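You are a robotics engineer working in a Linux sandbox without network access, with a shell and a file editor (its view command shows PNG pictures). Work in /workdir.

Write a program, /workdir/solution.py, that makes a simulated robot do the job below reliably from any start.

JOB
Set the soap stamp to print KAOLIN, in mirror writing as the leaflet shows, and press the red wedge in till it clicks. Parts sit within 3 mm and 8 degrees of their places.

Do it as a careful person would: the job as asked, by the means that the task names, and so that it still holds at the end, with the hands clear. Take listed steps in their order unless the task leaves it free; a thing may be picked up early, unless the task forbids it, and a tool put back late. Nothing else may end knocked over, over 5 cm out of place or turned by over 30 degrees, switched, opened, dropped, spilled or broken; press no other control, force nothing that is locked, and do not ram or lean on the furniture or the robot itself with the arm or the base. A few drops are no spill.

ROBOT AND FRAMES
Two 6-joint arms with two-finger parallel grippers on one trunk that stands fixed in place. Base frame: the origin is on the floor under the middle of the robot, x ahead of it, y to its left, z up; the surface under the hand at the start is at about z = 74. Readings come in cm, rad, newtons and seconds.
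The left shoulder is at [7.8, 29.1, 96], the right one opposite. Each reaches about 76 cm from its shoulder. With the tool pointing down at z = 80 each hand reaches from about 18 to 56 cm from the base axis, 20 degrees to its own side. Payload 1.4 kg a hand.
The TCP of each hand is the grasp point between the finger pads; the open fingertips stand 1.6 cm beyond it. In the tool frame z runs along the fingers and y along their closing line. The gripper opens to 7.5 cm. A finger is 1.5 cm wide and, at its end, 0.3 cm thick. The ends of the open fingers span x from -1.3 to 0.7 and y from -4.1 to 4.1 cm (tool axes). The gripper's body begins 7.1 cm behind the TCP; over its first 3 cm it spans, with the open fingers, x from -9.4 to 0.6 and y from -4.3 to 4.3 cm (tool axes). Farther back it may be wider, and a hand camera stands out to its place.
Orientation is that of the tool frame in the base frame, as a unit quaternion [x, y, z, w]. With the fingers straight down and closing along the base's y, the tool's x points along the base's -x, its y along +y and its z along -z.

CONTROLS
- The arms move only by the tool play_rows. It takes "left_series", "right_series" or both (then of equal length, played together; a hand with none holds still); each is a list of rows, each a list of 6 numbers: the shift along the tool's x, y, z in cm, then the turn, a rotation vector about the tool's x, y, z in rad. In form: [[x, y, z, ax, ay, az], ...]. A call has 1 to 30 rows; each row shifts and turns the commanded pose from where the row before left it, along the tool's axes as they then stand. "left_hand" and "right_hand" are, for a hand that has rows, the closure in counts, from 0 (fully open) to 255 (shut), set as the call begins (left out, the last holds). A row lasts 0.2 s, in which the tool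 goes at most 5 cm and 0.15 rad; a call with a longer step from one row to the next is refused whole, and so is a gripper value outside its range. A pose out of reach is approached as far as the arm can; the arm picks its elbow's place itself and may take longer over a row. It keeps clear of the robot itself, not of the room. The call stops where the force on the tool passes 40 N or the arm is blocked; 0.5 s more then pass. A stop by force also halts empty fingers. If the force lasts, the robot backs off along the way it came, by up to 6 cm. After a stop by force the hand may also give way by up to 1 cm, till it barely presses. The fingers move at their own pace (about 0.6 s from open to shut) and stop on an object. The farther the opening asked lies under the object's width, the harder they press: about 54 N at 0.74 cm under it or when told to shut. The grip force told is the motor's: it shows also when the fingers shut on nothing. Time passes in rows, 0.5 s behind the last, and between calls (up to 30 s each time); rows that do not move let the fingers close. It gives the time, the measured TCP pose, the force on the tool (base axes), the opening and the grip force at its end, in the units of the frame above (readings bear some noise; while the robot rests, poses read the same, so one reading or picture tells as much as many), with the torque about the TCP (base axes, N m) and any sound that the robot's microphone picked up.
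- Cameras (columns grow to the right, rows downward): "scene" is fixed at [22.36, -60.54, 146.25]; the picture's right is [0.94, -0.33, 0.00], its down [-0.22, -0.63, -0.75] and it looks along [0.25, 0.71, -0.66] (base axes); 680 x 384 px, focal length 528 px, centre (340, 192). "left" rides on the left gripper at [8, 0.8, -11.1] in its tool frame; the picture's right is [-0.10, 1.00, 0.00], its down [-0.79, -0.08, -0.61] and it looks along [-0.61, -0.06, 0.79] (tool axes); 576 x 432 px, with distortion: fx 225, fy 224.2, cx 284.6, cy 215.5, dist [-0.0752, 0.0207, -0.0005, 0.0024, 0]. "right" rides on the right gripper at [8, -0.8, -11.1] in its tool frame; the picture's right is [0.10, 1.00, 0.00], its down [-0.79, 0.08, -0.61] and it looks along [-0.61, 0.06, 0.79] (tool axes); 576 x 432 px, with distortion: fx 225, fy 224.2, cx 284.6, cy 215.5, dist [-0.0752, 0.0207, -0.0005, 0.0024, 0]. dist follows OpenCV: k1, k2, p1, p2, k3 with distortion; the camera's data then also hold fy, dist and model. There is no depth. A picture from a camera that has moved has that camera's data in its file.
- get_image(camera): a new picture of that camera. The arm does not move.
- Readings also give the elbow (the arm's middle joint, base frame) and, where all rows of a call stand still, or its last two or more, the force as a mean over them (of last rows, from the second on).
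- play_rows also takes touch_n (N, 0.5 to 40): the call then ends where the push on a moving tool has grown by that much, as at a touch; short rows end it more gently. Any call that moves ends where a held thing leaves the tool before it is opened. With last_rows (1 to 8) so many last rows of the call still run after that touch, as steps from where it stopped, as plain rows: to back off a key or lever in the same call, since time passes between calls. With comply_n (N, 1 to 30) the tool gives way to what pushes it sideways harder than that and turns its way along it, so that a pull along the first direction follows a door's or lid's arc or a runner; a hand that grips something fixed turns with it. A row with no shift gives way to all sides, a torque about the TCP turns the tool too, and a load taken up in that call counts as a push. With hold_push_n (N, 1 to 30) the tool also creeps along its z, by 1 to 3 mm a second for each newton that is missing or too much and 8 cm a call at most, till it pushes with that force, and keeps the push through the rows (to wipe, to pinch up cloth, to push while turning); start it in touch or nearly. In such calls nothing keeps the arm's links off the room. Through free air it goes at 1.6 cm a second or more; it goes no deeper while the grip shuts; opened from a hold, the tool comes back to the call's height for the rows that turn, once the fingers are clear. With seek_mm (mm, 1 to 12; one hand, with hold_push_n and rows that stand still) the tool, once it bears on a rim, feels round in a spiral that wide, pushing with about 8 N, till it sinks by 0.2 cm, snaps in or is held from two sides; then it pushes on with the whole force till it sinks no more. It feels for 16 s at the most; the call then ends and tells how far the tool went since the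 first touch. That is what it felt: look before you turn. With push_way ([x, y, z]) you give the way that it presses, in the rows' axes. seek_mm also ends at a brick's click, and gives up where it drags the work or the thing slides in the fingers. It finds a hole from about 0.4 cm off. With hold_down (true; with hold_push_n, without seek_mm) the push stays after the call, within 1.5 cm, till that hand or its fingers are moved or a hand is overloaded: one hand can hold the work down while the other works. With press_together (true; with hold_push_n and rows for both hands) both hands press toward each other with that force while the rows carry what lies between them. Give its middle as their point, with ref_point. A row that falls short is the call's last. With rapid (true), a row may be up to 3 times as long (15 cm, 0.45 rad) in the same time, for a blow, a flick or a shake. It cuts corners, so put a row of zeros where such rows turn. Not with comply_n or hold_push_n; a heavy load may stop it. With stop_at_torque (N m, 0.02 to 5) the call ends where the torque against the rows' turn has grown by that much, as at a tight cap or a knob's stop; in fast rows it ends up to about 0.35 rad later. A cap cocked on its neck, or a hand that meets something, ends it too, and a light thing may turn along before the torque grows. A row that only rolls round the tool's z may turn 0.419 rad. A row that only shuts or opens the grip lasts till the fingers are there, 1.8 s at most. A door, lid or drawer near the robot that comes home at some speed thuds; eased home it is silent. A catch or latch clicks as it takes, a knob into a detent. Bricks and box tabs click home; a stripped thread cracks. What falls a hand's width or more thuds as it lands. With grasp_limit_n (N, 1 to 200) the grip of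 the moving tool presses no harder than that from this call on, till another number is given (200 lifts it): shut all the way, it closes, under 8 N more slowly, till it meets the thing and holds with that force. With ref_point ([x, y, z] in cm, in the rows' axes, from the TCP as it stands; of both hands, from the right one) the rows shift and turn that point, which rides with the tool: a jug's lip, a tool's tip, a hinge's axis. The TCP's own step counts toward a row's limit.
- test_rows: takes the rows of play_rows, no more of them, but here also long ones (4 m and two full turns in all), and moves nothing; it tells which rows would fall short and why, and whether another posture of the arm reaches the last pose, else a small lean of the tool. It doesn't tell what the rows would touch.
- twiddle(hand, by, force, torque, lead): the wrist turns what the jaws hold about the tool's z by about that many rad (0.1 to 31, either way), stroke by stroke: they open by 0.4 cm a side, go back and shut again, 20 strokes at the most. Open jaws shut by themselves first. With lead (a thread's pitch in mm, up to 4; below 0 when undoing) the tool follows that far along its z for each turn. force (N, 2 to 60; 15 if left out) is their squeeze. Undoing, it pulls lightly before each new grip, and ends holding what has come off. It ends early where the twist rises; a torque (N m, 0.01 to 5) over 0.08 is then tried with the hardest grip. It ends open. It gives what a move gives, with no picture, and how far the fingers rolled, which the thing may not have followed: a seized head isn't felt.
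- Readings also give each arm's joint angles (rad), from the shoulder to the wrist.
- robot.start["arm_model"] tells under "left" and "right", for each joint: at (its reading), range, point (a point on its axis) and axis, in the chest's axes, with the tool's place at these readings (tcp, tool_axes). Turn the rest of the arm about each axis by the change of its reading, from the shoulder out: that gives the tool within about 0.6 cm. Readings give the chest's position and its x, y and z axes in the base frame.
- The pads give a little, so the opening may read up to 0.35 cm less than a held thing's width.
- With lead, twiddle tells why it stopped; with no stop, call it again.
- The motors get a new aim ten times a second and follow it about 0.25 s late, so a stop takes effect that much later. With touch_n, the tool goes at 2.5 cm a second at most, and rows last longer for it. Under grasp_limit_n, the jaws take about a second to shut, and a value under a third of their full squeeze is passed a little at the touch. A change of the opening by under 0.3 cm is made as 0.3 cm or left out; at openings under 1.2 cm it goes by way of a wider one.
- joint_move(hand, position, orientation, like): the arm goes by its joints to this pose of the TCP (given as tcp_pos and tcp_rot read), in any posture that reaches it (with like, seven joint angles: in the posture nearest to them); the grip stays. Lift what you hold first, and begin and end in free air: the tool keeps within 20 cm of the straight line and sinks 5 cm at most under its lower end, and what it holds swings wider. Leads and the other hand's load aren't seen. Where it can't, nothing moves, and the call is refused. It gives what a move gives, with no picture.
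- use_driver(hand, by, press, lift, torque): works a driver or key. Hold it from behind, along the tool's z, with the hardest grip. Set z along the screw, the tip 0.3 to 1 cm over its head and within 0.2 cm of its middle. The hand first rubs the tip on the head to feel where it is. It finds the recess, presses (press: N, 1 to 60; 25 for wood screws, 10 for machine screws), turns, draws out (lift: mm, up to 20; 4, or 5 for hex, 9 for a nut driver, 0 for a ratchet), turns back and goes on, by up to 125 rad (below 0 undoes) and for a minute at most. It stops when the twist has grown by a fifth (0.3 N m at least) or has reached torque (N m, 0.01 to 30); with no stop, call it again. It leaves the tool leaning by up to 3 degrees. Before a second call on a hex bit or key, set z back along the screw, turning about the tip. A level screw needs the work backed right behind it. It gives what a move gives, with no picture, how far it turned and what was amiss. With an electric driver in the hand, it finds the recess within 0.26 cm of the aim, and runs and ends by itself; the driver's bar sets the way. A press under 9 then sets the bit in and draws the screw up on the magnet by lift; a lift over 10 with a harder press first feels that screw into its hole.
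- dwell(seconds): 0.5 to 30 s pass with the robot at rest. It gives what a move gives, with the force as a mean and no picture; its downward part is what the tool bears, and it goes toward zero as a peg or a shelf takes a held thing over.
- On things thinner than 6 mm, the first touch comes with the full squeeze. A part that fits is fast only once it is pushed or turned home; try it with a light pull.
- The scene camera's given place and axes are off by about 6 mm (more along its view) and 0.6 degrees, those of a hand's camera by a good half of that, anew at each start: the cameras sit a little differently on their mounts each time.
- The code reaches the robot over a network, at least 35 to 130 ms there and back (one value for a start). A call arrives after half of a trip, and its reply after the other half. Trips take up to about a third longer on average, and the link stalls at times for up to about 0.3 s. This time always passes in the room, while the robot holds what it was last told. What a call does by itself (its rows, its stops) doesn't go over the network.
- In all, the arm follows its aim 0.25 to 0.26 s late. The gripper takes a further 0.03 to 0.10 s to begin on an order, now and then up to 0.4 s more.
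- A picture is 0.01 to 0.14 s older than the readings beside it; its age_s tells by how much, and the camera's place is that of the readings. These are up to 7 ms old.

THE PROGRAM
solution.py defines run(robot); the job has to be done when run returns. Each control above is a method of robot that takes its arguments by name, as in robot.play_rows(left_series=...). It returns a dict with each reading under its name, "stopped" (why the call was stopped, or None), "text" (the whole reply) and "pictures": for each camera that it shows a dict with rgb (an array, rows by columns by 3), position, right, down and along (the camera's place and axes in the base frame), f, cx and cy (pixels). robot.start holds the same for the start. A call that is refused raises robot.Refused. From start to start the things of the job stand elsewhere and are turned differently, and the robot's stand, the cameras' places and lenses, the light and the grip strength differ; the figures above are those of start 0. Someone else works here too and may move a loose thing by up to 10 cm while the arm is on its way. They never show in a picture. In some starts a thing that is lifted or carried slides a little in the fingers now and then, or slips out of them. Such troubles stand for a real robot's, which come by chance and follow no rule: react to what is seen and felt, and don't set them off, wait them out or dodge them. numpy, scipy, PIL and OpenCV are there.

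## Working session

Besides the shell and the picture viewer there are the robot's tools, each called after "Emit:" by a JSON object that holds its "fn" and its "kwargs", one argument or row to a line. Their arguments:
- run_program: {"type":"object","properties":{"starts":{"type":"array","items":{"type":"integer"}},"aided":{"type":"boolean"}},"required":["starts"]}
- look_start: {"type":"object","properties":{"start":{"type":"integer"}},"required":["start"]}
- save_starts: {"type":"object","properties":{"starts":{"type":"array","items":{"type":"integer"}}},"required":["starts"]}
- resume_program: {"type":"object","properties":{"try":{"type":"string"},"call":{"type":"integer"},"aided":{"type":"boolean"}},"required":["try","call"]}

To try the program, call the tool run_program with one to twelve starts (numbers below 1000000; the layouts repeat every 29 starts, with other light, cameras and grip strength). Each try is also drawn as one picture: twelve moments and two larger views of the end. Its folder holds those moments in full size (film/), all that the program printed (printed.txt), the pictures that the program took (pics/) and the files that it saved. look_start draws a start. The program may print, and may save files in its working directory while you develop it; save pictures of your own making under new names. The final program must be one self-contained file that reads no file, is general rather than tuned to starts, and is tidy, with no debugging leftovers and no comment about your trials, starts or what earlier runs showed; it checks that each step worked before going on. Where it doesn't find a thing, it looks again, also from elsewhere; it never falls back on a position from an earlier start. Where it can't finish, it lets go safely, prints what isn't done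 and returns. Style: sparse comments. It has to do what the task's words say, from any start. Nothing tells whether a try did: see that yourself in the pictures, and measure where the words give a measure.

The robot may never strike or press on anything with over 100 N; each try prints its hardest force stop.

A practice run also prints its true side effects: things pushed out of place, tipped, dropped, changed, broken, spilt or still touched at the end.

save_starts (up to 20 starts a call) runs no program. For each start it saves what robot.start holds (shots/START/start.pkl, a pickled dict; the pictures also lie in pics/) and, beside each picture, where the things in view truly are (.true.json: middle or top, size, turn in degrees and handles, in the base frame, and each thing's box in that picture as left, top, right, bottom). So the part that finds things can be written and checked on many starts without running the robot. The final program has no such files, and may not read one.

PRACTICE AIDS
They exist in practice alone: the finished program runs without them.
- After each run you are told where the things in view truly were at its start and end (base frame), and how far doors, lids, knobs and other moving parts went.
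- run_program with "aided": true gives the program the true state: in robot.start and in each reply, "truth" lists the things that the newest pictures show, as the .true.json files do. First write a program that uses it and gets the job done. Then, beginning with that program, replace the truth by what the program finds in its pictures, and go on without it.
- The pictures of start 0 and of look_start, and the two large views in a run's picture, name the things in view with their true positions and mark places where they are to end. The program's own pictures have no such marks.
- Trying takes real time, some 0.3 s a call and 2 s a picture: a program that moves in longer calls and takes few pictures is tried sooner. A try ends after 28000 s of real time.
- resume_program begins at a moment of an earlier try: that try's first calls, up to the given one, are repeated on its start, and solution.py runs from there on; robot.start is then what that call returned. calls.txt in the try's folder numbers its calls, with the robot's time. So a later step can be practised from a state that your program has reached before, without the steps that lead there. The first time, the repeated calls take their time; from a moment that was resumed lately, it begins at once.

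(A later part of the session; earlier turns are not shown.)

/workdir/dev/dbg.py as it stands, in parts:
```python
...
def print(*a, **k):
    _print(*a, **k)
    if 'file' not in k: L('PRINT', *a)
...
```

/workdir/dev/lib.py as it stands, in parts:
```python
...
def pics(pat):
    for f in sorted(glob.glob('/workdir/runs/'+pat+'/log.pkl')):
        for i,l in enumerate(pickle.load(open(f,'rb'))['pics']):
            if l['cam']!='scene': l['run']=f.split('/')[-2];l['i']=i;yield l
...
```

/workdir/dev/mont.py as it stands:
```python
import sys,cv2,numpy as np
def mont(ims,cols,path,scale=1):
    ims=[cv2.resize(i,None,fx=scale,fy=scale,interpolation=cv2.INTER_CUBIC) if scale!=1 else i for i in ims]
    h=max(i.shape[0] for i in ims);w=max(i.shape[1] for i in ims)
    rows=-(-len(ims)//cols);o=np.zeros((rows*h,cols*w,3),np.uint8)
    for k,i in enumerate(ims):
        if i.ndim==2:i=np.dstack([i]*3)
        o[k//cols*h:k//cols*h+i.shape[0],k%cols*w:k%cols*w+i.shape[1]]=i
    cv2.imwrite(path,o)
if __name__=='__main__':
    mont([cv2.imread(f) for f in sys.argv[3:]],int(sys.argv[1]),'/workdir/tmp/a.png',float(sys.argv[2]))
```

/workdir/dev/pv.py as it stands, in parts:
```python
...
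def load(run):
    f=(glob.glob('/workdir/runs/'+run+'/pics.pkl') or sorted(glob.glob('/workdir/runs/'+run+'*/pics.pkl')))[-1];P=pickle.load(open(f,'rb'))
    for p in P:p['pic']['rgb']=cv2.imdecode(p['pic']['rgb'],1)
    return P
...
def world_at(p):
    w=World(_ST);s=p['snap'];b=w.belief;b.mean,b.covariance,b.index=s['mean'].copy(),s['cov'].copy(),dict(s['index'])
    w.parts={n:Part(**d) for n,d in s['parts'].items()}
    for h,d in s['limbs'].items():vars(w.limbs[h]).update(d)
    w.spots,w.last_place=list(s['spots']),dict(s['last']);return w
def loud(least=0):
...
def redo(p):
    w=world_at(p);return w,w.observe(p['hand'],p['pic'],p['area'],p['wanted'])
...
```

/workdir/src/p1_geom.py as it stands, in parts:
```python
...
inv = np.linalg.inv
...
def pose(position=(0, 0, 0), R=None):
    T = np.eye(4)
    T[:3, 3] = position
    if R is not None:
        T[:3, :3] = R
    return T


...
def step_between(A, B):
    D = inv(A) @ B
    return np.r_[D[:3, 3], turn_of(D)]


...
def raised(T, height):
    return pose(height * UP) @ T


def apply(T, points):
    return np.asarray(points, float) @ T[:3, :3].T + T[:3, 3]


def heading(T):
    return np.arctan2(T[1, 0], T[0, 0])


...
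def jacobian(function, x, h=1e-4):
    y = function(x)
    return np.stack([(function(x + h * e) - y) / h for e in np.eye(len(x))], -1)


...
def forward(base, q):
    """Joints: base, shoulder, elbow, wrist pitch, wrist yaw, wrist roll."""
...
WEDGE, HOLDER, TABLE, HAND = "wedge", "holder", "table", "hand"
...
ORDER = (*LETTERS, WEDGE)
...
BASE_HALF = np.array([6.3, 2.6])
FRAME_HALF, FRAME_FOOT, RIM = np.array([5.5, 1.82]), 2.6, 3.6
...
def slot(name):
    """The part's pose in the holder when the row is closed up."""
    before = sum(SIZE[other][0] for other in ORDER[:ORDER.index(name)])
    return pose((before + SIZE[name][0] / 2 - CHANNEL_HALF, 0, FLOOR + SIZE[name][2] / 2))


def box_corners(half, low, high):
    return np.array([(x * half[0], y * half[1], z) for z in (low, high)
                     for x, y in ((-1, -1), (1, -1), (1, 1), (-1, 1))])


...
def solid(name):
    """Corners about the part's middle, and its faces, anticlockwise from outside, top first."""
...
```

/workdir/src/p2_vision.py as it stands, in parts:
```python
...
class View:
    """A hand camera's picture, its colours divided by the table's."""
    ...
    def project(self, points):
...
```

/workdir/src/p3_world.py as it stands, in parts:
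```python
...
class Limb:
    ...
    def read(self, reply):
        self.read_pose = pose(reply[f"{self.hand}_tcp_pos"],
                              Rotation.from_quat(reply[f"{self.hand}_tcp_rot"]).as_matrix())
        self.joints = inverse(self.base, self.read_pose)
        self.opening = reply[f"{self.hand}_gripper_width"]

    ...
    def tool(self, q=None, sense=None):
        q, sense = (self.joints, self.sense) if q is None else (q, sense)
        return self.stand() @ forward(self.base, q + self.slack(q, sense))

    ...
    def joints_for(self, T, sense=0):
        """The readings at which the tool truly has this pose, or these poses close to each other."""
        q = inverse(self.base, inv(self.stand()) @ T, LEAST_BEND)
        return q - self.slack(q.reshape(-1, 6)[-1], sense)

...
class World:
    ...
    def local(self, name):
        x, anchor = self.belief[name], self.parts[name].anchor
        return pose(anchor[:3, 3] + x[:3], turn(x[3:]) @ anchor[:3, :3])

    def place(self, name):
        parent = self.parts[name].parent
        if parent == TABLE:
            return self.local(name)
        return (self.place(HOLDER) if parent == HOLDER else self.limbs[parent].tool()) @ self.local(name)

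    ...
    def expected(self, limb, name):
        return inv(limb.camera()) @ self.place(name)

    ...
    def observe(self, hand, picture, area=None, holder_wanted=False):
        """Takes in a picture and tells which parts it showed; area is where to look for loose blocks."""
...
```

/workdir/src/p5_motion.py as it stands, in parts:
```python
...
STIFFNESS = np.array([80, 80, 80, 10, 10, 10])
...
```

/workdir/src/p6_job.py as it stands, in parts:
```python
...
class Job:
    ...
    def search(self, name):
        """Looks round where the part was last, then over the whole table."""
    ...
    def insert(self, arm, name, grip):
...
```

```bash
cd /workdir; awk '/PLAN K/{f=1} f' runs/033_start12/log.txt | cut -c1-200 | grep approach | head -34; awk '/PLAN wedge call 380/{f=1} f' runs/033_start19/log.txt | cut -c1-200 | grep  approach | head -16;  grep -B1 -A12 "PLAN K" runs/033_start19/log.txt | head -5; sed -n 180,208p runs/033_start19/log.txt | cut -c1-200
```

```text
  384   approach [ 0.15 -0.   -0.05] bias [ -6 -10  -6   8 -10 -12]
  388   approach [ 0.05  0.03 -0.01] bias [ -7 -12  -3   6 -11 -12]
  404   approach [-0.19  0.15  0.07] bias [ -5  -3 -16  11  -6  -8]
  408   approach [ 0.02  0.03 -0.04] bias [ -5  -5 -12   8  -4  -7]
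  412   approach [-0.06  0.04  0.03] bias [ -4  -4 -15   9  -3  -7]
  416   approach [-0.01 -0.06  0.01] bias [ -4  -5 -11   5  -4  -8]
  420   approach [-0.03  0.02 -0.04] bias [ -5  -5 -13   6  -6  -9]
  424   approach [ 0.01  0.02 -0.09] bias [ -5  -6 -14   8  -7 -10]
  428   approach [-0.02  0.01  0.04] bias [ -5  -4 -16   9  -7 -10]
  432   approach [0.03 0.01 0.03] bias [ -6  -3 -17  10  -7 -11]
  436   approach [0.02 0.03 0.01] bias [ -6  -4 -14   7  -8 -11]
  440   approach [ 0.02 -0.03 -0.03] bias [ -5  -4 -15   9  -6  -9]
  443   approach [0.01 0.01 0.  ] bias [ -6  -5 -13   7  -7  -9]
  447   approach [-0.04  0.05  0.  ] bias [ -6  -4 -16   8  -6 -10]
  451   approach [-0.03  0.04  0.02] bias [ -6  -4 -15   7  -6  -9]
  460   approach [-0.08  0.03  0.  ] bias [ -6  -4 -15   4  -8 -13]
  464   approach [-0.03 -0.03  0.  ] bias [ -6   0 -22  12  -9 -12]
  475   approach [ 0.04 -0.13  0.24] bias [ -5   1 -19   9  -9 -10]
  479   approach [ 0.07 -0.08  0.1 ] bias [ -5   0 -16   8  -8 -11]
  483   approach [ 0.04 -0.09 -0.  ] bias [ -5   0 -16  10  -9 -11]
  487   approach [ 0.05 -0.01  0.07] bias [ -6   0 -14   8 -10 -10]
  500   approach [-0.07  0.22 -0.3 ] bias [ -6  -3 -18   8  -7 -11]
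  503   approach [ 0.07 -0.05  0.02] bias [ -6  -5 -14   6  -5 -10]
  507   approach [ 0.06 -0.01  0.04] bias [ -7  -4 -14   7  -6 -10]
  511   approach [-0.03 -0.03  0.02] bias [ -7  -5 -13   6  -7 -10]
  514   approach [-0.01  0.03  0.01] bias [ -7  -4 -15   7  -8 -10]
  518   approach [-0.02 -0.04 -0.03] bias [ -6  -4 -16   8  -8 -10]
  522   approach [-0.01 -0.02 -0.06] bias [ -6  -5 -15   8  -6 -10]
  526   approach [0.01 0.   0.13] bias [ -5  -3 -16   8  -4 -12]
  530   approach [-0.04 -0.05 -0.03] bias [ -5  -3 -16   8  -5 -11]
  534   approach [ 0.01 -0.01 -0.04] bias [ -5  -4 -15   8  -5 -11]
  538   approach [ 0.01  0.05 -0.01] bias [ -5  -4 -15   8  -4 -10]
  542   approach [0.03 0.   0.01] bias [ -5  -3 -17  10  -5 -10]
  546   approach [-0.01 -0.03 -0.02] bias [ -5  -4 -16   9  -3  -9]
  954   approach [-0.25  0.02 -0.13] bias [-2 -3 -5 -1 -4 -3]
  958   approach [ 0.04  0.04 -0.01] bias [-5 -3 -5 -2 -8 -3]
  970   approach [-0.17 -0.28  0.15] bias [ 2 -2 -2 -5 -8 -3]
  974   approach [-0.09 -0.04 -0.07] bias [ 4 -1 -4 -3 -8 -4]
  981   approach [-0.02 -0.08 -0.08] bias [ 5 -4 -2 -4 -6 -1]
  988   approach [-0.07 -0.01 -0.06] bias [ 6 -5 -2 -5 -5  0]
  994   approach [ 0.02 -0.12 -0.01] bias [ 7 -7  2 -7 -6 -2]
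 1001   approach [-0.07  0.04 -0.05] bias [ 6 -6 -1 -5 -9 -3]
 1007   approach [-0.07  0.11  0.05] bias [ 6 -3 -4 -4 -8 -3]
 1012   approach [-0.04  0.01 -0.02] bias [ 7 -2 -7 -1 -6 -1]
 1016   approach [0.06 0.02 0.1 ] bias [ 6 -2 -4 -5 -5  0]
 1020   approach [-0.01 -0.04 -0.06] bias [ 6 -4 -3 -5 -7 -2]
 1027   approach [-0.03  0.04 -0.09] bias [ 6 -3 -6 -2 -7 -2]
 1031   approach [0.01 0.01 0.1 ] bias [ 6 -2 -6 -3 -7 -4]
 1035   approach [ 0.    0.02 -0.06] bias [ 6 -1 -9  2 -7 -3]
 1043   approach [0.27 0.4  0.06] bias [-2 -2 -4 -4 -4 -1]
  377   seated A True [ 0.03 -0.  ] TRUE [ 0.23 -0.08  0.  ] yaw 1 tilt 0
  377 PLAN K call 167 straight left tilt 10 merit 6.6 at [51.91 14.6 ] q [-0.35  1.05  1.09  1.    0.15  1.46]
  384   approach [0.26 0.38 0.34] bias [ -3   6 -16  11  -8  -2]
  384   pic 50 l K  
  388   approach [0.11 0.06 0.08] bias [-4  3 -8  5 -7 -3]
  421   pic 57 l Kh K:0.10 h:0.23  grip [-0.14 -0.1  -2.33] rel [ 0.73 -0.02  1.08] [ 0.  0. -0.] TRUE [ 0.84 -0.13  0.8 ] yaw 0 tilt 2
  421   seated A False [ 0.02 -0.  ] TRUE [ 0.23 -0.08  0.  ] yaw 1 tilt 0
  423   line [-0.   0.  -1.1] err [-0.11  0.08  0.45] F [-1.2, -0.3, 4.7]
  426   line [ 0.5 -0.9 -0.1] err [-0.46  0.71  0.51] F [-3.1, 3.3, 2.3]
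  430   line [0. 0. 5.] err [0.13 0.16 0.41] F [-0.6, 0.5, -1.7]
  430   pic 58 l h h:0.07 
  430   seated K True [0.45 0.  ] TRUE [ 0.89 -0.04  0.  ] yaw 1 tilt 0
  446   approach [-0.12 -0.14 -0.09] bias [-3  3 -9  5 -9 -6]
  446   pic 59 r h h:0.03 
  449   approach [-0.19 -0.16 -0.19] bias [ -4   2 -11   3  -9  -8]
  449   pic 60 r h h:0.06 
  453   approach [-0.03  0.06 -0.04] bias [ -4   5 -16   9  -7  -6]
  453   pic 61 r h h:0.04 
  455   line [ 0.   0.  -1.6] err [0.07 0.09 0.05] F [1.0, -0.3, 0.8]
  457   squeeze 1.93 20.1
  459   line [ 0.4 -0.7 -0. ] err [0.11 0.22 0.06] F [1.3, 3.9, 0.8]
  462   line [0. 0. 5.] err [ 0.34 -0.34 -0.01] F [-0.2, 0.5, -1.2]
  462   pic 62 r h h:0.07 
  462   seated K True [ 0.39 -0.  ] TRUE [0.49 0.06 0.  ] yaw 1 tilt 0
  468   approach [ 0.04  0.12 -0.01] bias [ -4   6 -19  15  -8  -8]
  468   pic 63 r h h:0.05 
  472   approach [ 0.01 -0.01 -0.01] bias [ -4   5 -17  13  -8  -7]
  472   pic 64 r h h:0.02 
  473   line [ 0.   0.  -1.6] err [-0.07  0.02  0.  ] F [1.0, -0.3, 1.4]
  475   squeeze 1.96 20.4
  477   line [ 0.3 -0.6 -0. ] err [0.04 0.22 0.01] F [-0.1, 3.6, 0.8]
  480   line [0. 0. 5.] err [ 0.36 -0.29  0.16] F [-0.4, -0.4, -1.2]
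  480   pic 65 r h h:0.05 
  480   seated K True [ 0.23 -0.  ] TRUE [0.26 0.06 0.  ] yaw 1 tilt 0
```

```bash
cd /workdir; cat > tmp/t.py <<'E'
import sys; sys.path.insert(0,'dev')
from pv import *
np.set_printoptions(precision=3,suppress=True,linewidth=200)
P=load('033_start12')
for k in (53,54,55,56):
    w=world_at(P[k]); l=w.limbs['left']
    rel=lambda:(inv(w.place(HOLDER)@slot('K'))@w.place('K'))[:3,3]
    print(k,'before',rel(),l.sense,l.joints)
    w.observe('left',P[k]['pic'])
    print('  after',rel(),l.joints)
    T=w.place(HOLDER)@pose((0.7,0,1.2))@slot('K')@inv(w.local('K'))
    q=l.joints_for(T,l.sense); print('  q',q,(l.tool(q,l.sense)-T)[:3,3])
for key in l.keys: print(key,w.belief[key])
E
python3 tmp/t.py
```

```text
53 before [ 0.671 -0.031  1.163] 1.0 [-0.702  0.876  1.259  0.849  0.285  1.014]
  after [0.751 0.128 1.119] [-0.701  0.884  1.246  0.855  0.287  1.015]
  q [-0.704  0.876  1.257  0.85   0.278  1.009] [ 0.004 -0.001  0.002]
54 before [0.663 0.014 1.112] 1.0 [-0.703  0.877  1.259  0.847  0.281  1.011]
  after [0.696 0.15  1.064] [-0.702  0.884  1.247  0.853  0.28   1.011]
  q [-0.705  0.874  1.259  0.848  0.275  1.007] [ 0.003 -0.001  0.002]
55 before [ 0.676 -0.014  1.247] 1.0 [-0.705  0.87   1.265  0.844  0.275  1.009]
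  after [0.764 0.129 1.249] [-0.704  0.877  1.252  0.851  0.276  1.009]
  q [-0.706  0.873  1.26   0.847  0.273  1.006] [ 0.003 -0.001  0.002]
56 before [0.675 0.036 1.234] 1.0 [-0.705  0.871  1.263  0.845  0.273  1.007]
  after [0.76  0.188 1.234] [-0.704  0.877  1.252  0.849  0.273  1.007]
  q [-0.706  0.872  1.262  0.846  0.271  1.004] [ 0.003 -0.001  0.002]
('left', 'zero') [-0.001  0.     0.003 -0.028 -0.005 -0.039]
('left', 'sag') [ 0.     0.    -0.     0.001  0.002  0.   ]
('left', 'play') [0.003]
('left', 'drift') [ 0.     0.     0.    -0.002  0.     0.   ]
('left', 'stand') [-0.428  0.024  0.228  0.003 -0.009 -0.01 ]
('left', 'mount') [ 0.259  0.171  0.134  0.004 -0.     0.   ]
('left', 'range') [ 0.    -0.033]
```

```bash
cd /workdir; cat > tmp/t.py <<'E'
import sys; sys.path.insert(0,'dev')
from pv import *
np.set_printoptions(precision=3,suppress=True,linewidth=200)
for run in ('033_start12','033_start19','033_start27','033_start16','033_start11'):
  P=load(run)
  D={'left':[],'right':[]}
  for k,p in enumerate(P):
    s=p['snap']['limbs'][p['hand']]
    T=View(p['pic']).read_pose@inv(s['mount'])
    D[p['hand']].append(step_between(s['read_pose'],T))
  for h in D:
    d=np.array(D[h]); print(run,h,len(d),np.median(d,0),d.std(0), P[0]['snap']['limbs'][h]['mount'][:3,3])
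    if run=='033_start12' and h=='left': print(d[:30:2])
print({k:v for k,v in P[5]['pic'].items() if k!='rgb'})
E
python3 tmp/t.py
```

```text
033_start12 left 116 [-0.051  0.163  0.009 -0.    -0.     0.   ] [0.052 0.058 0.021 0.001 0.001 0.001] [  7.999   0.67  -11.049]
[[ 0.     0.     0.    -0.    -0.     0.   ]
 [-0.028  0.034 -0.012  0.001 -0.001  0.001]
 [ 0.04  -0.003 -0.013  0.001  0.002 -0.002]
 [ 0.    -0.001  0.055 -0.002 -0.    -0.   ]
 [ 0.134  0.059 -0.041 -0.002  0.001 -0.001]
 [ 0.131  0.051 -0.007 -0.     0.002  0.001]
 [-0.089  0.173  0.005 -0.    -0.001 -0.001]
 [-0.07   0.178  0.029 -0.001 -0.     0.001]
 [-0.05   0.174  0.003 -0.001  0.001 -0.002]
 [-0.067  0.198  0.001 -0.002 -0.001  0.   ]
 [-0.062  0.166  0.017 -0.002 -0.001  0.001]
 [-0.033  0.165 -0.029 -0.001 -0.    -0.   ]
 [ 0.166  0.1   -0.032 -0.002  0.001 -0.   ]
 [-0.065  0.163  0.026 -0.002 -0.     0.001]
 [-0.049  0.167  0.017  0.    -0.     0.   ]]
033_start12 right 5 [ 0.036  0.011 -0.016  0.001  0.001  0.   ] [0.027 0.02  0.015 0.001 0.001 0.001] [  8.07   -0.913 -10.987]
033_start19 left 85 [ 0.038  0.109  0.019 -0.002 -0.001  0.002] [0.046 0.049 0.026 0.001 0.001 0.001] [  7.933   0.774 -11.063]
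033_start19 right 39 [ 0.066 -0.008 -0.008 -0.     0.001  0.   ] [0.076 0.04  0.031 0.001 0.001 0.001] [  7.984  -0.848 -11.01 ]
033_start27 left 81 [ 0.063 -0.026 -0.007 -0.001  0.     0.002] [0.045 0.044 0.032 0.001 0.001 0.001] [  8.048   0.875 -11.07 ]
033_start27 right 10 [-0.012  0.003  0.012 -0.     0.001  0.001] [0.036 0.033 0.018 0.001 0.001 0.001] [  8.042  -0.729 -11.046]
033_start16 left 16 [ 0.014  0.008  0.047 -0.001  0.001  0.001] [0.028 0.046 0.022 0.001 0.001 0.001] [  8.005   0.723 -11.093]
033_start16 right 53 [ 0.045  0.032 -0.034  0.002 -0.001  0.   ] [0.03  0.024 0.02  0.001 0.001 0.001] [  8.046  -0.873 -11.038]
033_start11 left 42 [ 0.031 -0.056  0.015 -0.     0.001  0.   ] [0.057 0.033 0.026 0.001 0.001 0.001] [  8.044   0.856 -11.09 ]
033_start11 right 79 [ 0.035 -0.073  0.015  0.001  0.003  0.   ] [0.02  0.045 0.023 0.001 0.001 0.001] [  7.999  -0.744 -11.024]
{'position': array([ 36.46,  28.05, 104.47]), 'right': array([-0.002,  0.999,  0.035]), 'down': array([ 0.581, -0.027,  0.814]), 'along': array([ 0.814,  0.022, -0.58 ]), 'f': 225.0, 'cx': 284.6, 'cy': 215.5, 'fy': 224.2, 'dist': array([-0.075,  0.021, -0.001,  0.002,  0.   ]), 'model': 'radial', 'age_s': 0.048}
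```

```bash
cd /workdir; python3 dev/pv.py 033_start19 '[108,110,111,112,115,120]' full
```

```text
(no output)
```

View /workdir/tmp/a.png

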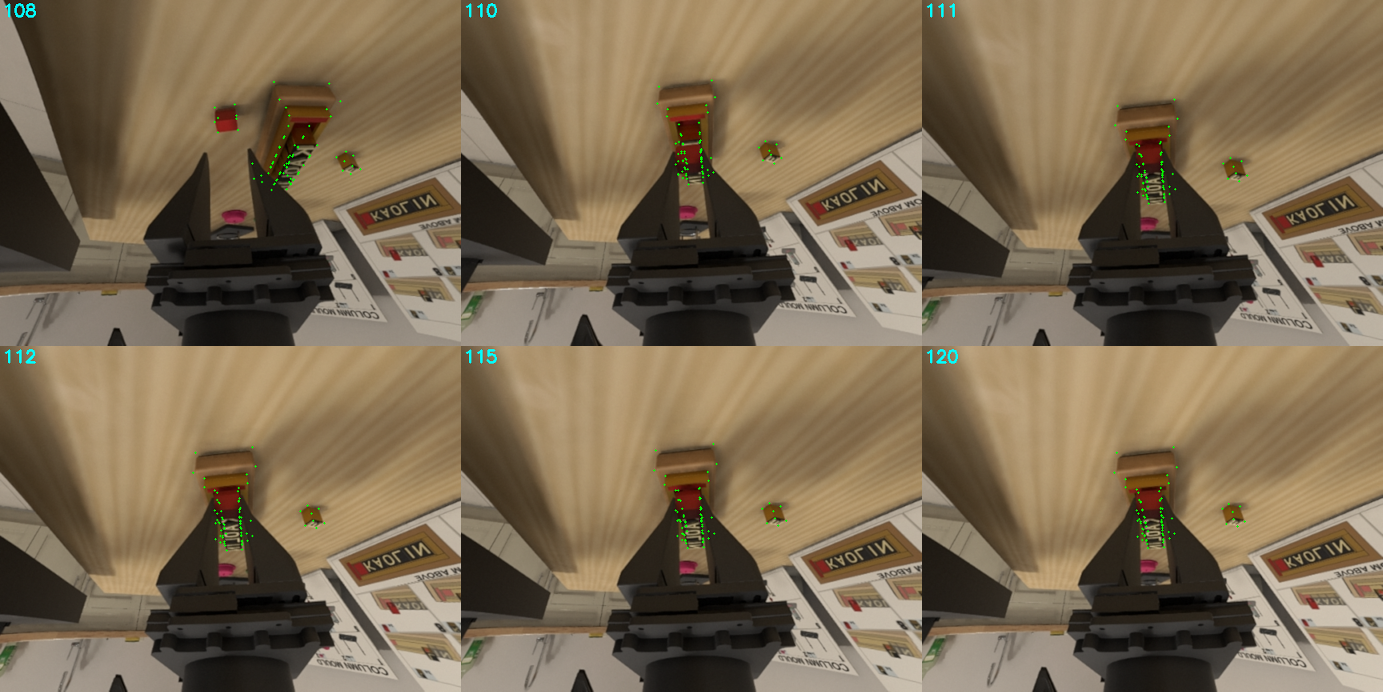

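```bash
cd /workdir; cat > tmp/t.py <<'E'
import sys; sys.path.insert(0,'dev')
from pv import *
np.set_printoptions(precision=2,suppress=True,linewidth=200)
P=load('033_start19')
loud(0)
ims=[]
for k in (108,109,110,111,112,114):
    print(k)
    w,s=redo(P[k]); l=w.limbs['left']; v=w.view; z=5
    im=cv2.resize(P[k]['pic']['rgb'][...,::-1],None,fx=z,fy=z,interpolation=cv2.INTER_CUBIC)
    im=np.clip(im*1.5,0,255).astype(np.uint8)
    px=lambda M,p:np.round((v.project(apply(M,p))+.5)*z-.5).astype(np.int32)
    H=w.expected(l,HOLDER)
    for ring in (box_corners(FRAME_HALF,FRAME_FOOT,RIM)[:4],box_corners(FRAME_HALF,FRAME_FOOT,RIM)[4:],box_corners(BASE_HALF,0,FRAME_FOOT)[:4]):
        cv2.polylines(im,[px(H,ring)],True,(0,255,0),1)
    M=w.expected(l,WEDGE);c,f=solid(WEDGE)
    for ff in f: cv2.polylines(im,[px(M,c[ff])],True,(255,255,0),1)
    ims.append(im[90*z:220*z,235*z:335*z])
mont(ims,3,'tmp/a.png',.9)
E
python3 tmp/t.py
```

```text
108
    ['holder'] chi 3 [-0.54 -0.05 -0.16  0.02  0.04 -0.02] sd [0.44 0.64 0.78 0.09 0.13 0.06]
    ['wedge'] chi 1 [-0.01  0.08  0.12 -0.02  0.   -0.05] sd [3.01 3.01 0.25 0.02 0.02 0.3 ]
109
    ['holder'] chi 6 [-0.7  -0.21 -0.24  0.01  0.03 -0.02] sd [0.36 0.72 0.69 0.08 0.1  0.07]
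110
    ['wedge'] chi 1 [-0.19 -0.    0.05  0.    0.01 -0.02] sd [0.5  0.05 0.41 0.04 0.05 0.03]
    ['holder'] chi 1 [-0.11 -0.08 -0.09 -0.01 -0.01 -0.  ] sd [0.33 0.22 0.25 0.05 0.03 0.02]
111
    ['wedge'] chi 0 [-0.16  0.    0.12 -0.   -0.01 -0.01] sd [0.51 0.05 0.38 0.04 0.05 0.03]
    ['holder'] chi 1 [-0.34 -0.01  0.08 -0.    0.04 -0.01] sd [1.26 0.42 1.52 0.07 0.34 0.05]
112
    ['wedge'] chi 0 [-0.1  -0.    0.07 -0.01 -0.   -0.01] sd [0.5  0.05 0.38 0.04 0.05 0.03]
    ['holder'] chi 1 [-0.17 -0.   -0.2  -0.   -0.01  0.  ] sd [0.34 0.51 0.23 0.08 0.02 0.06]
114
    ['wedge'] chi 0 [-0.13  0.01  0.09 -0.   -0.01 -0.01] sd [0.51 0.05 0.38 0.04 0.05 0.03]
    ['holder'] chi 1 [-0.38 -0.04  0.09 -0.01  0.05  0.  ] sd [1.08 0.64 1.42 0.09 0.3  0.08]
```

View /workdir/tmp/a.png

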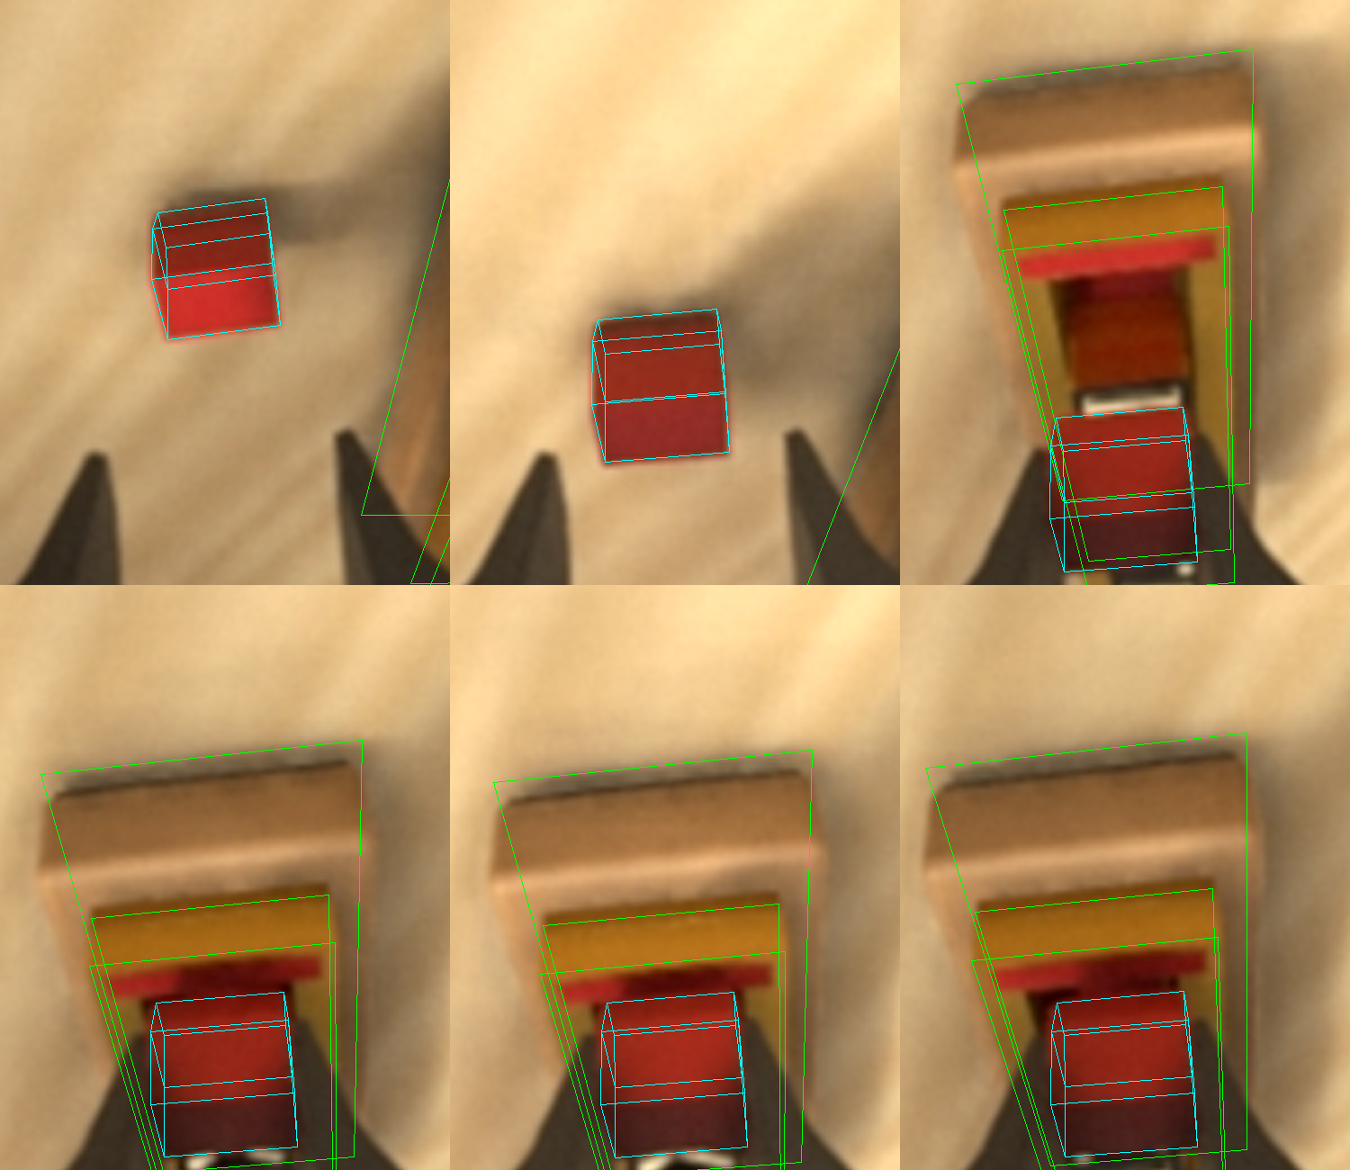

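```bash
cd /workdir; cat > dev/hov.py <<'E'
import sys; sys.path.insert(0,'dev')
from lib import *
import re
np.set_printoptions(precision=2,suppress=True,linewidth=200)
rows=[]
for d in sorted(sum([glob.glob('runs/'+a+'*') for a in sys.argv[1:]],[])):
    try:P=pickle.load(open(d+'/pics.pkl','rb'))
    except Exception: continue
    first={}
    for l in open(d+'/log.txt'):
        m=re.search(r'pic (\d+) .* rel \[(.*?)\] \[.*TRUE \[(.*?)\]',l)
        if not m:continue
        k=int(m[1]);a,b=np.array(m[2].split(),float),np.array(m[3].split(),float)
        if not(.6<b[2]<1.7 and abs(b[0])<1.5 and abs(b[1])<.6):continue
        p=P[k];n=[n for n,q in p['parents'].items() if q==p['hand']][0]
        cam=inv(p['exp'][n])[:3,3];camh=inv(p['exp'][HOLDER])[:3,3]-slot(n)[:3,3]
        first.setdefault(n,[]).append(np.r_[a-b,np.degrees(np.arctan2(camh[0],camh[2]))])
    for n,v in first.items():rows.append((d.split('/')[1],n,np.mean(v[:3],0)))
for n in ORDER:
    for s in (1,-1):
        v=np.array([r[2] for r in rows if r[1]==n and r[2][3]*s>0])
        if len(v):print(n,s,len(v),'mean',v.mean(0),'sd',v.std(0),'x',np.sort(v[:,0])[[0,-1]])
for r in rows:
    if r[1]==WEDGE:print(r)
E
python3 dev/hov.py 024 025 026 027 029 033
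```

```text
N 1 13 mean [-0.09 -0.02 -0.02 44.23] sd [0.11 0.04 0.13 9.89] x [-0.28  0.17]
N -1 6 mean [  0.16   0.03   0.   -43.37] sd [0.08 0.05 0.08 4.2 ] x [0.07 0.27]
I 1 12 mean [-0.09  0.02  0.06 44.62] sd [ 0.22  0.05  0.14 10.31] x [-0.73  0.15]
I -1 7 mean [  0.17   0.     0.03 -44.04] sd [0.09 0.04 0.06 4.2 ] x [0.04 0.31]
L 1 9 mean [-0.1  -0.01  0.06 46.65] sd [ 0.17  0.06  0.15 10.44] x [-0.38  0.18]
L -1 9 mean [  0.2    0.02  -0.04 -44.34] sd [0.11 0.07 0.1  3.97] x [0.02 0.4 ]
O 1 7 mean [-0.22  0.03  0.03 45.67] sd [0.11 0.05 0.1  9.82] x [-0.4  -0.06]
O -1 11 mean [  0.17   0.01   0.07 -40.79] sd [0.09 0.03 0.05 4.37] x [0.02 0.37]
A 1 9 mean [-0.18  0.04  0.02 40.73] sd [0.14 0.04 0.14 7.73] x [-0.43  0.04]
A -1 8 mean [  0.2    0.02  -0.02 -38.95] sd [0.1  0.05 0.06 3.97] x [0.08 0.42]
K 1 5 mean [-0.2   0.02  0.13 48.94] sd [0.08 0.05 0.09 5.44] x [-0.31 -0.1 ]
K -1 12 mean [  0.14  -0.01   0.   -41.64] sd [0.08 0.05 0.08 5.28] x [0.01 0.29]
wedge 1 6 mean [-0.14 -0.01  0.05 46.89] sd [0.12 0.03 0.09 6.05] x [-0.38 -0.01]
wedge -1 11 mean [  0.02   0.    -0.01 -43.98] sd [0.1  0.04 0.07 4.43] x [-0.15  0.14]
('027_start1', 'wedge', array([-0.01, -0.05,  0.11, 49.96]))
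('027_start10', 'wedge', array([ -0.15,  -0.01,   0.11, -36.7 ]))
('027_start2', 'wedge', array([ -0.03,  -0.09,  -0.01, -38.62]))
('027_start4', 'wedge', array([  0.14,  -0.05,  -0.07, -46.61]))
('027_start5', 'wedge', array([  0.14,  -0.03,  -0.08, -47.18]))
('027_start9', 'wedge', array([ -0.11,   0.04,  -0.01, -42.69]))
('029_start13', 'wedge', array([  0.06,   0.04,  -0.03, -38.94]))
('029_start14', 'wedge', array([  0.09,   0.01,   0.02, -49.62]))
('029_start3', 'wedge', array([-0.15,  0.03, -0.05, 39.98]))
('029_start6', 'wedge', array([ -0.02,  -0.01,   0.12, -46.62]))
('029_start7', 'wedge', array([-0.12,  0.02, -0.  , 43.32]))
('029_start8', 'wedge', array([  0.08,   0.01,  -0.07, -40.26]))
('033_start11', 'wedge', array([-0.15, -0.  ,  0.17, 56.83]))
('033_start12', 'wedge', array([  0.13,   0.04,  -0.04, -47.66]))
('033_start16', 'wedge', array([ -0.1 ,   0.06,   0.02, -48.83]))
('033_start19', 'wedge', array([-0.38, -0.05, -0.07, 50.52]))
('033_start27', 'wedge', array([-0.05,  0.02,  0.12, 40.73]))
```

```bash
cd /workdir; awk '/PLAN K/{f=1} f' runs/033_start11/log.txt | cut -c1-210 | grep -v "approach\|seated" | head -135
```

```text
  447 PLAN K call 195 stage [40.  0.] up 1.0>1.0 right tilt 0 merit 10.1 at [ 55.37 -22.92] q [ 0.22  1.07  1.08  1.    0.01 -1.82]
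  466   pic 49 r K  
  469   pic 50 r   
  469   track K True 
  472   line [ 0.  0. -2.] err [0.06 0.04 0.06] F [0.1, -0.2, 0.6]
  473   TEXT 205 play_rows ['stopped in row 1 (right hand): the held thing left the tool; the commanded pose is now the measured one']
  473 PRINT Setback: the right arm stopped: stopped in row 1 (right hand): the held thing left the tool; the commanded pose is now the measured one
  477 PLAN K call 209 stage [40.  0.] up 1.0>1.0 right tilt 0 merit 10.1 at [ 55.43 -22.95] q [ 0.22  1.07  1.07  1.    0.01 -1.82]
  484   pic 51 r K K:0.07! 
  484 PRINT Setback: the K has moved
  484 PLAN K call 213 stage [40.  0.] up 1.0>1.0 right tilt 0 merit 11.3 at [ 54.41 -22.96] q [ 0.23  1.03  1.16  0.96  0.   -1.81]
  490   pic 52 r K  
  494   pic 53 r   
  494   track K True 
  496   line [ 0.  0. -2.] err [-0.01  0.02  0.1 ] F [1.2, -0.2, 1.4]
  498   squeeze 1.35 17.5
  501   line [0. 0. 5.] err [-0.27 -0.07 -0.15] F [-1.1, 0.3, -1.3]
  507   pic 54 r Khw K:0.09 h:0.10  grip [-0.06 -0.01 -0.2 ] rel [  4.5  -10.74   2.15] [ -0.   1. 156.] TRUE [  4.68 -10.71   2.1 ] yaw -23 tilt 0
  513   line [ 0.   0.  -1.7] err [-0.08 -0.05  0.22] F [-0.3, 1.4, 2.6]
  516   line [0. 0. 5.] err [0.11 0.1  0.27] F [-0.3, -0.9, -0.4]
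  516 PLAN K call 229 stage [40.  0.] up 1.0>1.0 right tilt 10 merit 13.2 at [39.52  0.22] q [0.7  0.91 1.37 0.83 0.17 1.28]
  533   pic 55 r Khw h:0.02 
  538   pic 56 r h h:0.02 
  538   track K True 
  540   line [ 0.  0. -2.] err [ 0.06  0.09 -0.01] F [0.3, -0.9, 0.8]
  542   squeeze 1.35 22.0
  544   TEXT 239 play_rows ['stopped in row 9 (right hand): the held thing left the tool; the commanded pose is now the measured one']
  544 PRINT Setback: the right arm stopped: stopped in row 9 (right hand): the held thing left the tool; the commanded pose is now the measured one
  550  inspect [39.82 -0.46] (30,)
  558   pic 57 r Ehw h:0.13 
  558  inspect [39.82 -2.46] (19, 0, 6.0)
  565   pic 58 r hw h:0.22 
  565  inspect [39.57 -2.21] (19, 1.7, 6.0)
  574   pic 59 r hw h:0.23 
  574  inspect [39.57 -2.21] (19, -1.7, 6.0)
  588   pic 60 l hw h:0.00 
  588   FALLEN K True [39.71 -2.51 74.7 ] z [-0.65 -0.76 -0.  ] x [0. 0. 1.] TRUE [39.9, -2.6, 74.7] -43.0 90
  588 PLAN K call 257 stage [40.  0.] up -0.0>1.0 right tilt 44 merit 3.5 at [39.25 -3.05] q [ 0.63  0.6   2.25 -0.45 -0.16 -0.18]
  606   pic 61 r hw h:0.20 
  606   track K True 
  611   pic 62 r h h:0.25 
  611   track K True K:0.18
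  616   pic 63 r h h:0.23 
  616   track K True K:0.15
  619   line [ 0.  0. -2.] err [-0.   -0.06  0.07] F [0.1, 0.1, 2.7]
  621   squeeze 1.96 22.3
  623   TEXT 269 play_rows ['stopped in row 9 (right hand): the held thing left the tool; the commanded pose is now the measured one']
  623 PRINT Setback: the right arm stopped: stopped in row 9 (right hand): the held thing left the tool; the commanded pose is now the measured one
  628  inspect [39.81 -2.47] (30,)
  635   pic 64 r EThw h:0.09 
  635  inspect [40.31 -2.47] (19, 0, 6.0)
  641   pic 65 r hw h:0.16 
  641  inspect [40.31 -2.47] (19, 1.7, 6.0)
  651   pic 66 r w  
  651  inspect [40.31 -2.47] (19, -1.7, 6.0)
  665   pic 67 l hw h:0.00 
  665   FALLEN K True [40.6  -2.64 74.7 ] z [-0.34 -0.94 -0.  ] x [-0.  0.  1.] TRUE [40.8, -2.7, 74.7] 71.0 90
  665 PLAN K call 286 stage [43. -3.] up -0.0>1.0 right tilt 44 merit 3.0 at [40.36 -3.31] q [ 0.53  0.64  2.11 -0.24 -0.46 -0.55]
  683   pic 68 r hw h:0.15 
  683   track K True 
  688   pic 69 r   
  688   track K True 
  692   pic 70 r h h:0.30 
  692   track K True 
  696   line [ 0.  0. -2.] err [0.03 0.03 0.04] F [0.1, 0.5, 0.5]
  697   squeeze 1.94 20.9
  701   TEXT 298 play_rows ['stopped in row 14 (right hand): the held thing left the tool; the commanded pose is now the measured one']
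  701 PRINT Setback: the right arm stopped: stopped in row 14 (right hand): the held thing left the tool; the commanded pose is now the measured one
  705  inspect [40.51 -2.63] (30,)
  712   pic 71 r hw h:0.10 
  712  inspect [47.  0.] (30,)
  718   pic 72 r Thw h:0.11 
  718  inspect [32.  0.] (30,)
  726   pic 73 r hw h:0.14 
  726  inspect [40.75 -2.5 ] (19, 0, 6.0)
  733   pic 74 r hw h:0.13 
  733  inspect [40.5  -2.25] (19, 1.7, 6.0)
  742   pic 75 r hw h:0.27 
  742  inspect [40.5  -2.25] (19, -1.7, 6.0)
  757   pic 76 l hw h:0.00 
  757   FALLEN K True [40.91 -2.42 74.7 ] z [-0.34 -0.94  0.  ] x [-0. -0.  1.] TRUE [41.1, -2.6, 74.7] -2.0 90
  757 PLAN K call 321 stage [40.  0.] up 0.0>1.0 right tilt 44 merit 4.1 at [40.67 -3.09] q [ 0.54  0.65  2.09 -0.24 -0.45 -0.54]
  774   pic 77 r hw h:0.16 
  774   track K True 
  779   pic 78 r h h:0.22 
  779   track K True 
  782   line [ 0.  0. -2.] err [0.03 0.02 0.04] F [0.0, -0.4, 1.7]
  784   squeeze 1.93 21.3
  788   line [0. 0. 5.] err [0.24 0.07 0.17] F [-0.3, -0.1, -2.3]
  796   pic 79 r Khw K:0.09 h:0.00  grip [-0.09 -0.06 -0.07] rel [  4.41 -10.75   2.3 ] [-10.  -8. -99.] TRUE [  4.4  -10.86   2.2 ] yaw 81 tilt 11
  803   line [ 0.   0.  -1.7] err [-0.   -0.02  0.1 ] F [0.0, 0.1, 0.8]
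  807   line [0. 0. 5.] err [0.26 0.26 0.52] F [-0.1, -0.7, -0.7]
  807 PLAN K call 338 straight right tilt 30 merit 4.8 at [39.04  0.31] q [0.83 0.78 1.62 0.52 0.48 1.12]
  823   pic 80 r Khw h:0.02 
  828   pic 81 r h h:0.18 
  828   track K True 
  830   line [ 0.  0. -2.] err [0.04 0.03 0.1 ] F [0.8, -0.2, 0.6]
  832   squeeze 1.94 21.5
  834   line [0. 0. 5.] err [0.07 0.02 0.15] F [-0.2, -0.2, -2.1]
  844   pic 82 r Kh K:0.07 h:0.17  grip [-0.1  -0.07 -1.36] rel [ 0.94 -0.23  3.6 ] [-0.  1. -0.] TRUE [ 1.22 -0.28  3.5 ] yaw 1 tilt 1
  848   pic 83 r Kh K:0.07 h:0.20  grip [-0.11 -0.07 -2.49] rel [0.76 0.04 1.23] [0. 1. 0.] TRUE [ 1.07 -0.    1.1 ] yaw 1 tilt 2
  850   line [ 0.  -0.  -1.1] err [-0.03 -0.02  0.11] F [-4.7, -2.7, -0.6]
  853   line [ 0.2  1.1 -0.1] err [-0.05 -0.25  0.19] F [-4.3, -3.0, -0.1]
  857   line [0. 0. 5.] err [ 0.14 -0.03 -0.23] F [-0.1, -1.0, -1.4]
  857   pic 84 r h h:0.11 
  857 PLAN wedge call 358 straight right tilt 30 merit 5.9 at [36.69 -6.76] q [0.71 0.52 2.13 0.05 0.3  0.57]
  868   pic 85 r w  
  872   pic 86 r   
  872   track wedge True 
  874   line [ 0.  0. -2.] err [-0.03  0.06 -0.03] F [0.9, -0.2, 1.2]
  876   squeeze 1.93 21.5
  880   line [0. 0. 5.] err [0.25 0.27 0.44] F [1.1, -0.8, -1.4]
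  886   pic 87 r hw w:0.08 h:0.22  grip [-0.02 -0.02 -0.03] rel [-0.02  0.1   4.05] [0. 0. 1.] TRUE [0.16 0.1  4.05] yaw 0 tilt 1
  890   pic 88 r hw w:0.09 h:0.19  grip [-0.03 -0.07 -1.6 ] rel [0.24 0.06 1.21] [0. 1. 0.] TRUE [0.37 0.04 1.05] yaw 0 tilt 1
  892   line [ 0.   0.2 -1.1] err [ 0.14 -0.12  0.92] F [-5.6, -3.7, 1.8]
  896   pic 89 r hw w:0.09 h:0.11  grip [-0.06 -0.1  -3.22] rel [0.33 0.13 1.24] [ 0.  2. -0.] TRUE [0.45 0.15 1.05] yaw -1 tilt 2
  900   pic 90 r hw w:0.08 h:0.03  grip [-0.06 -0.07 -3.32] rel [0.45 0.18 1.11] [-0.  0.  0.] TRUE [0.65 0.19 0.95] yaw 0 tilt 4
  904   pic 91 r hw w:0.08 h:0.06  grip [-0.05 -0.06 -3.08] rel [0.32 0.03 1.13] [-0. -0.  1.] TRUE [0.57 0.07 0.95] yaw -1 tilt 4
  906   line [ 0.   0.2 -1.1] err [-0.03 -0.11  0.9 ] F [1.1, -1.3, 8.4]
  910   pic 92 r hw w:0.09 h:0.19  grip [-0.09 -0.09 -4.56] rel [0.15 0.28 1.18] [-0.  1. -0.] TRUE [0.34 0.23 0.95] yaw -1 tilt 4
  912   line [ 0.   0.2 -1.1] err [ 0.09 -0.11  1.  ] F [-5.8, -2.8, 3.2]
  916   pic 93 r hw w:0.08 h:0.09  grip [-0.07 -0.06 -3.73] rel [ 0.31 -0.06  1.11] [-0. -1.  0.] TRUE [ 0.49 -0.04  0.95] yaw -1 tilt 5
  920   pic 94 r hw w:0.08 h:0.03  grip [-0.06 -0.03 -3.09] rel [ 0.27 -0.1   1.06] [-0. -1.  0.] TRUE [ 0.49 -0.04  0.95] yaw -2 tilt 5
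  922   line [ 0.   0.2 -1.1] err [-0.01 -0.22  0.87] F [1.3, -0.9, 9.7]
  926   pic 95 r hw w:0.09 h:0.20  grip [-0.08 -0.06 -3.98] rel [0.08 0.08 1.18] [-0.  0. -0.] TRUE [0.35 0.13 1.05] yaw -2 tilt 4
  928   line [ 0.   0.2 -1.1] err [ 0.29 -0.02  0.94] F [-6.0, -3.9, 3.2]
  932   pic 96 r hw w:0.09 h:0.06  grip [-0.08 -0.06 -4.1 ] rel [0.23 0.   1.08] [-0. -0.  1.] TRUE [0.47 0.05 0.95] yaw -2 tilt 5
  934   line [ 0.   0.2 -1.1] err [-0.03 -0.08  0.79] F [-1.7, -1.2, 6.3]
  938   pic 97 r hw w:0.08 h:0.03  grip [-0.09 -0.04 -3.98] rel [0.29 0.13 1.09] [ 0. -0.  0.] TRUE [0.55 0.17 0.95] yaw -2 tilt 5
  941   pic 98 r hw w:0.08 h:0.06  grip [-0.08 -0.02 -3.28] rel [0.35 0.06 1.13] [ 0. -1. -0.] TRUE [0.67 0.09 1.05] yaw -2 tilt 5
  943   line [ 0.   0.2 -1.1] err [-0.12 -0.1   0.89] F [-1.5, -2.9, 5.6]
  947   pic 99 r hw w:0.08 h:0.03  grip [-0.08  0.01 -2.8 ] rel [0.35 0.23 1.12] [ 0. -1. -0.] TRUE [0.63 0.29 1.05] yaw -2 tilt 5
  949   line [ 0.   0.2 -1.1] err [-0.17 -0.2   0.86] F [-1.0, -3.0, 6.1]
  949 PRINT Setback: the wedge doesn't go into the channel
  951   line [0. 0. 3.] err [-0.15  0.2  -0.17] F [-0.4, -0.6, -1.4]
```

```bash
cd /workdir; grep -A6 "squeeze [05]\.[1-9]" runs/033_start12/log.txt | head -9 | cut -c1-150; cat > tmp/t.py <<'E'
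import sys; sys.path.insert(0,'dev')
from pv import *
np.set_printoptions(precision=2,suppress=True,linewidth=200)
for run,k in (('033_start19',20),('033_start12',None)):
    P=load(run)
    if k is None:
        k=[int(l.split()[2]) for l in open('runs/%s/log.txt'%run).read().split('squeeze')[0].split('\n') if ' pic ' in l][-1]
    w,s=redo(P[k]); l=w.limbs[P[k]['hand']]
    T=raised(l.tool(),-1.6); com=apply(inv(T)@w.place(HOLDER),(0,0,1.5)); print(run,k,'com',com,'tool in holder',(inv(w.place(HOLDER))@T)[:3,3])
    q=l.joints_for(raised(T,6.5))
    give=-jacobian(lambda x:apply(forward(l.base,x),com)[2]/100,q)/STIFFNESS
    for W in (5,6): print(W,W*give,(forward(l.base,q+W*give)-forward(l.base,q))[:3,3])
    t=P[k]['truth'][HOLDER]; print(w.place(HOLDER)[:3,3],np.degrees(heading(w.place(HOLDER))),t['centre'],t['yaw'])
E
python3 tmp/t.py; python3 dev/pv.py 033_start19 '[10,11,16,17,18,20]' full
```

```text
   68   squeeze 0.73 57.2
   72   line [0.  0.  6.5] err [-2.18  1.04 -4.12] F [-0.8, 0.4, -4.6]
   83   line [-20.3  -1.7   0. ] err [-1.83  1.37 -2.25] F [1.8, -1.7, -6.0]
   88   line [ 0.   0.  -6.5] err [-0.6   0.66  0.29] F [-5.1, 3.1, 9.5]
   93   line [0. 0. 5.] err [0.19 0.06 0.26] F [0.3, -0.3, -1.8]
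   93  inspect [41.43  0.8 ] (28,)
  100   approach [ 0.08 -0.   -0.18] bias [-4 -4 -3  1 -9 -7]
033_start19 20 com [ 0.2  -0.11  0.98] tool in holder [ 0.45 -0.11  2.4 ]
5 [-0.    0.04  0.02  0.05 -0.01 -0.  ] [-1.79  1.39 -3.38]
6 [-0.    0.04  0.03  0.06 -0.02 -0.  ] [-2.17  1.68 -4.03]
[55.97 -5.72 74.  ] 117.61003798954225 [56.4, -5.6, 75.8] 118.0
033_start12 11 com [ 1.5  -5.24  2.65] tool in holder [-5.25 -0.76  4.43]
5 [-0.    0.04  0.02  0.07 -0.01  0.02] [-2.49  1.34 -3.85]
6 [-0.    0.05  0.03  0.09 -0.01  0.02] [-3.03  1.63 -4.57]
[62.29  1.73 74.  ] -98.04855885874044 [62.8, 2.1, 75.8] -98.0
```

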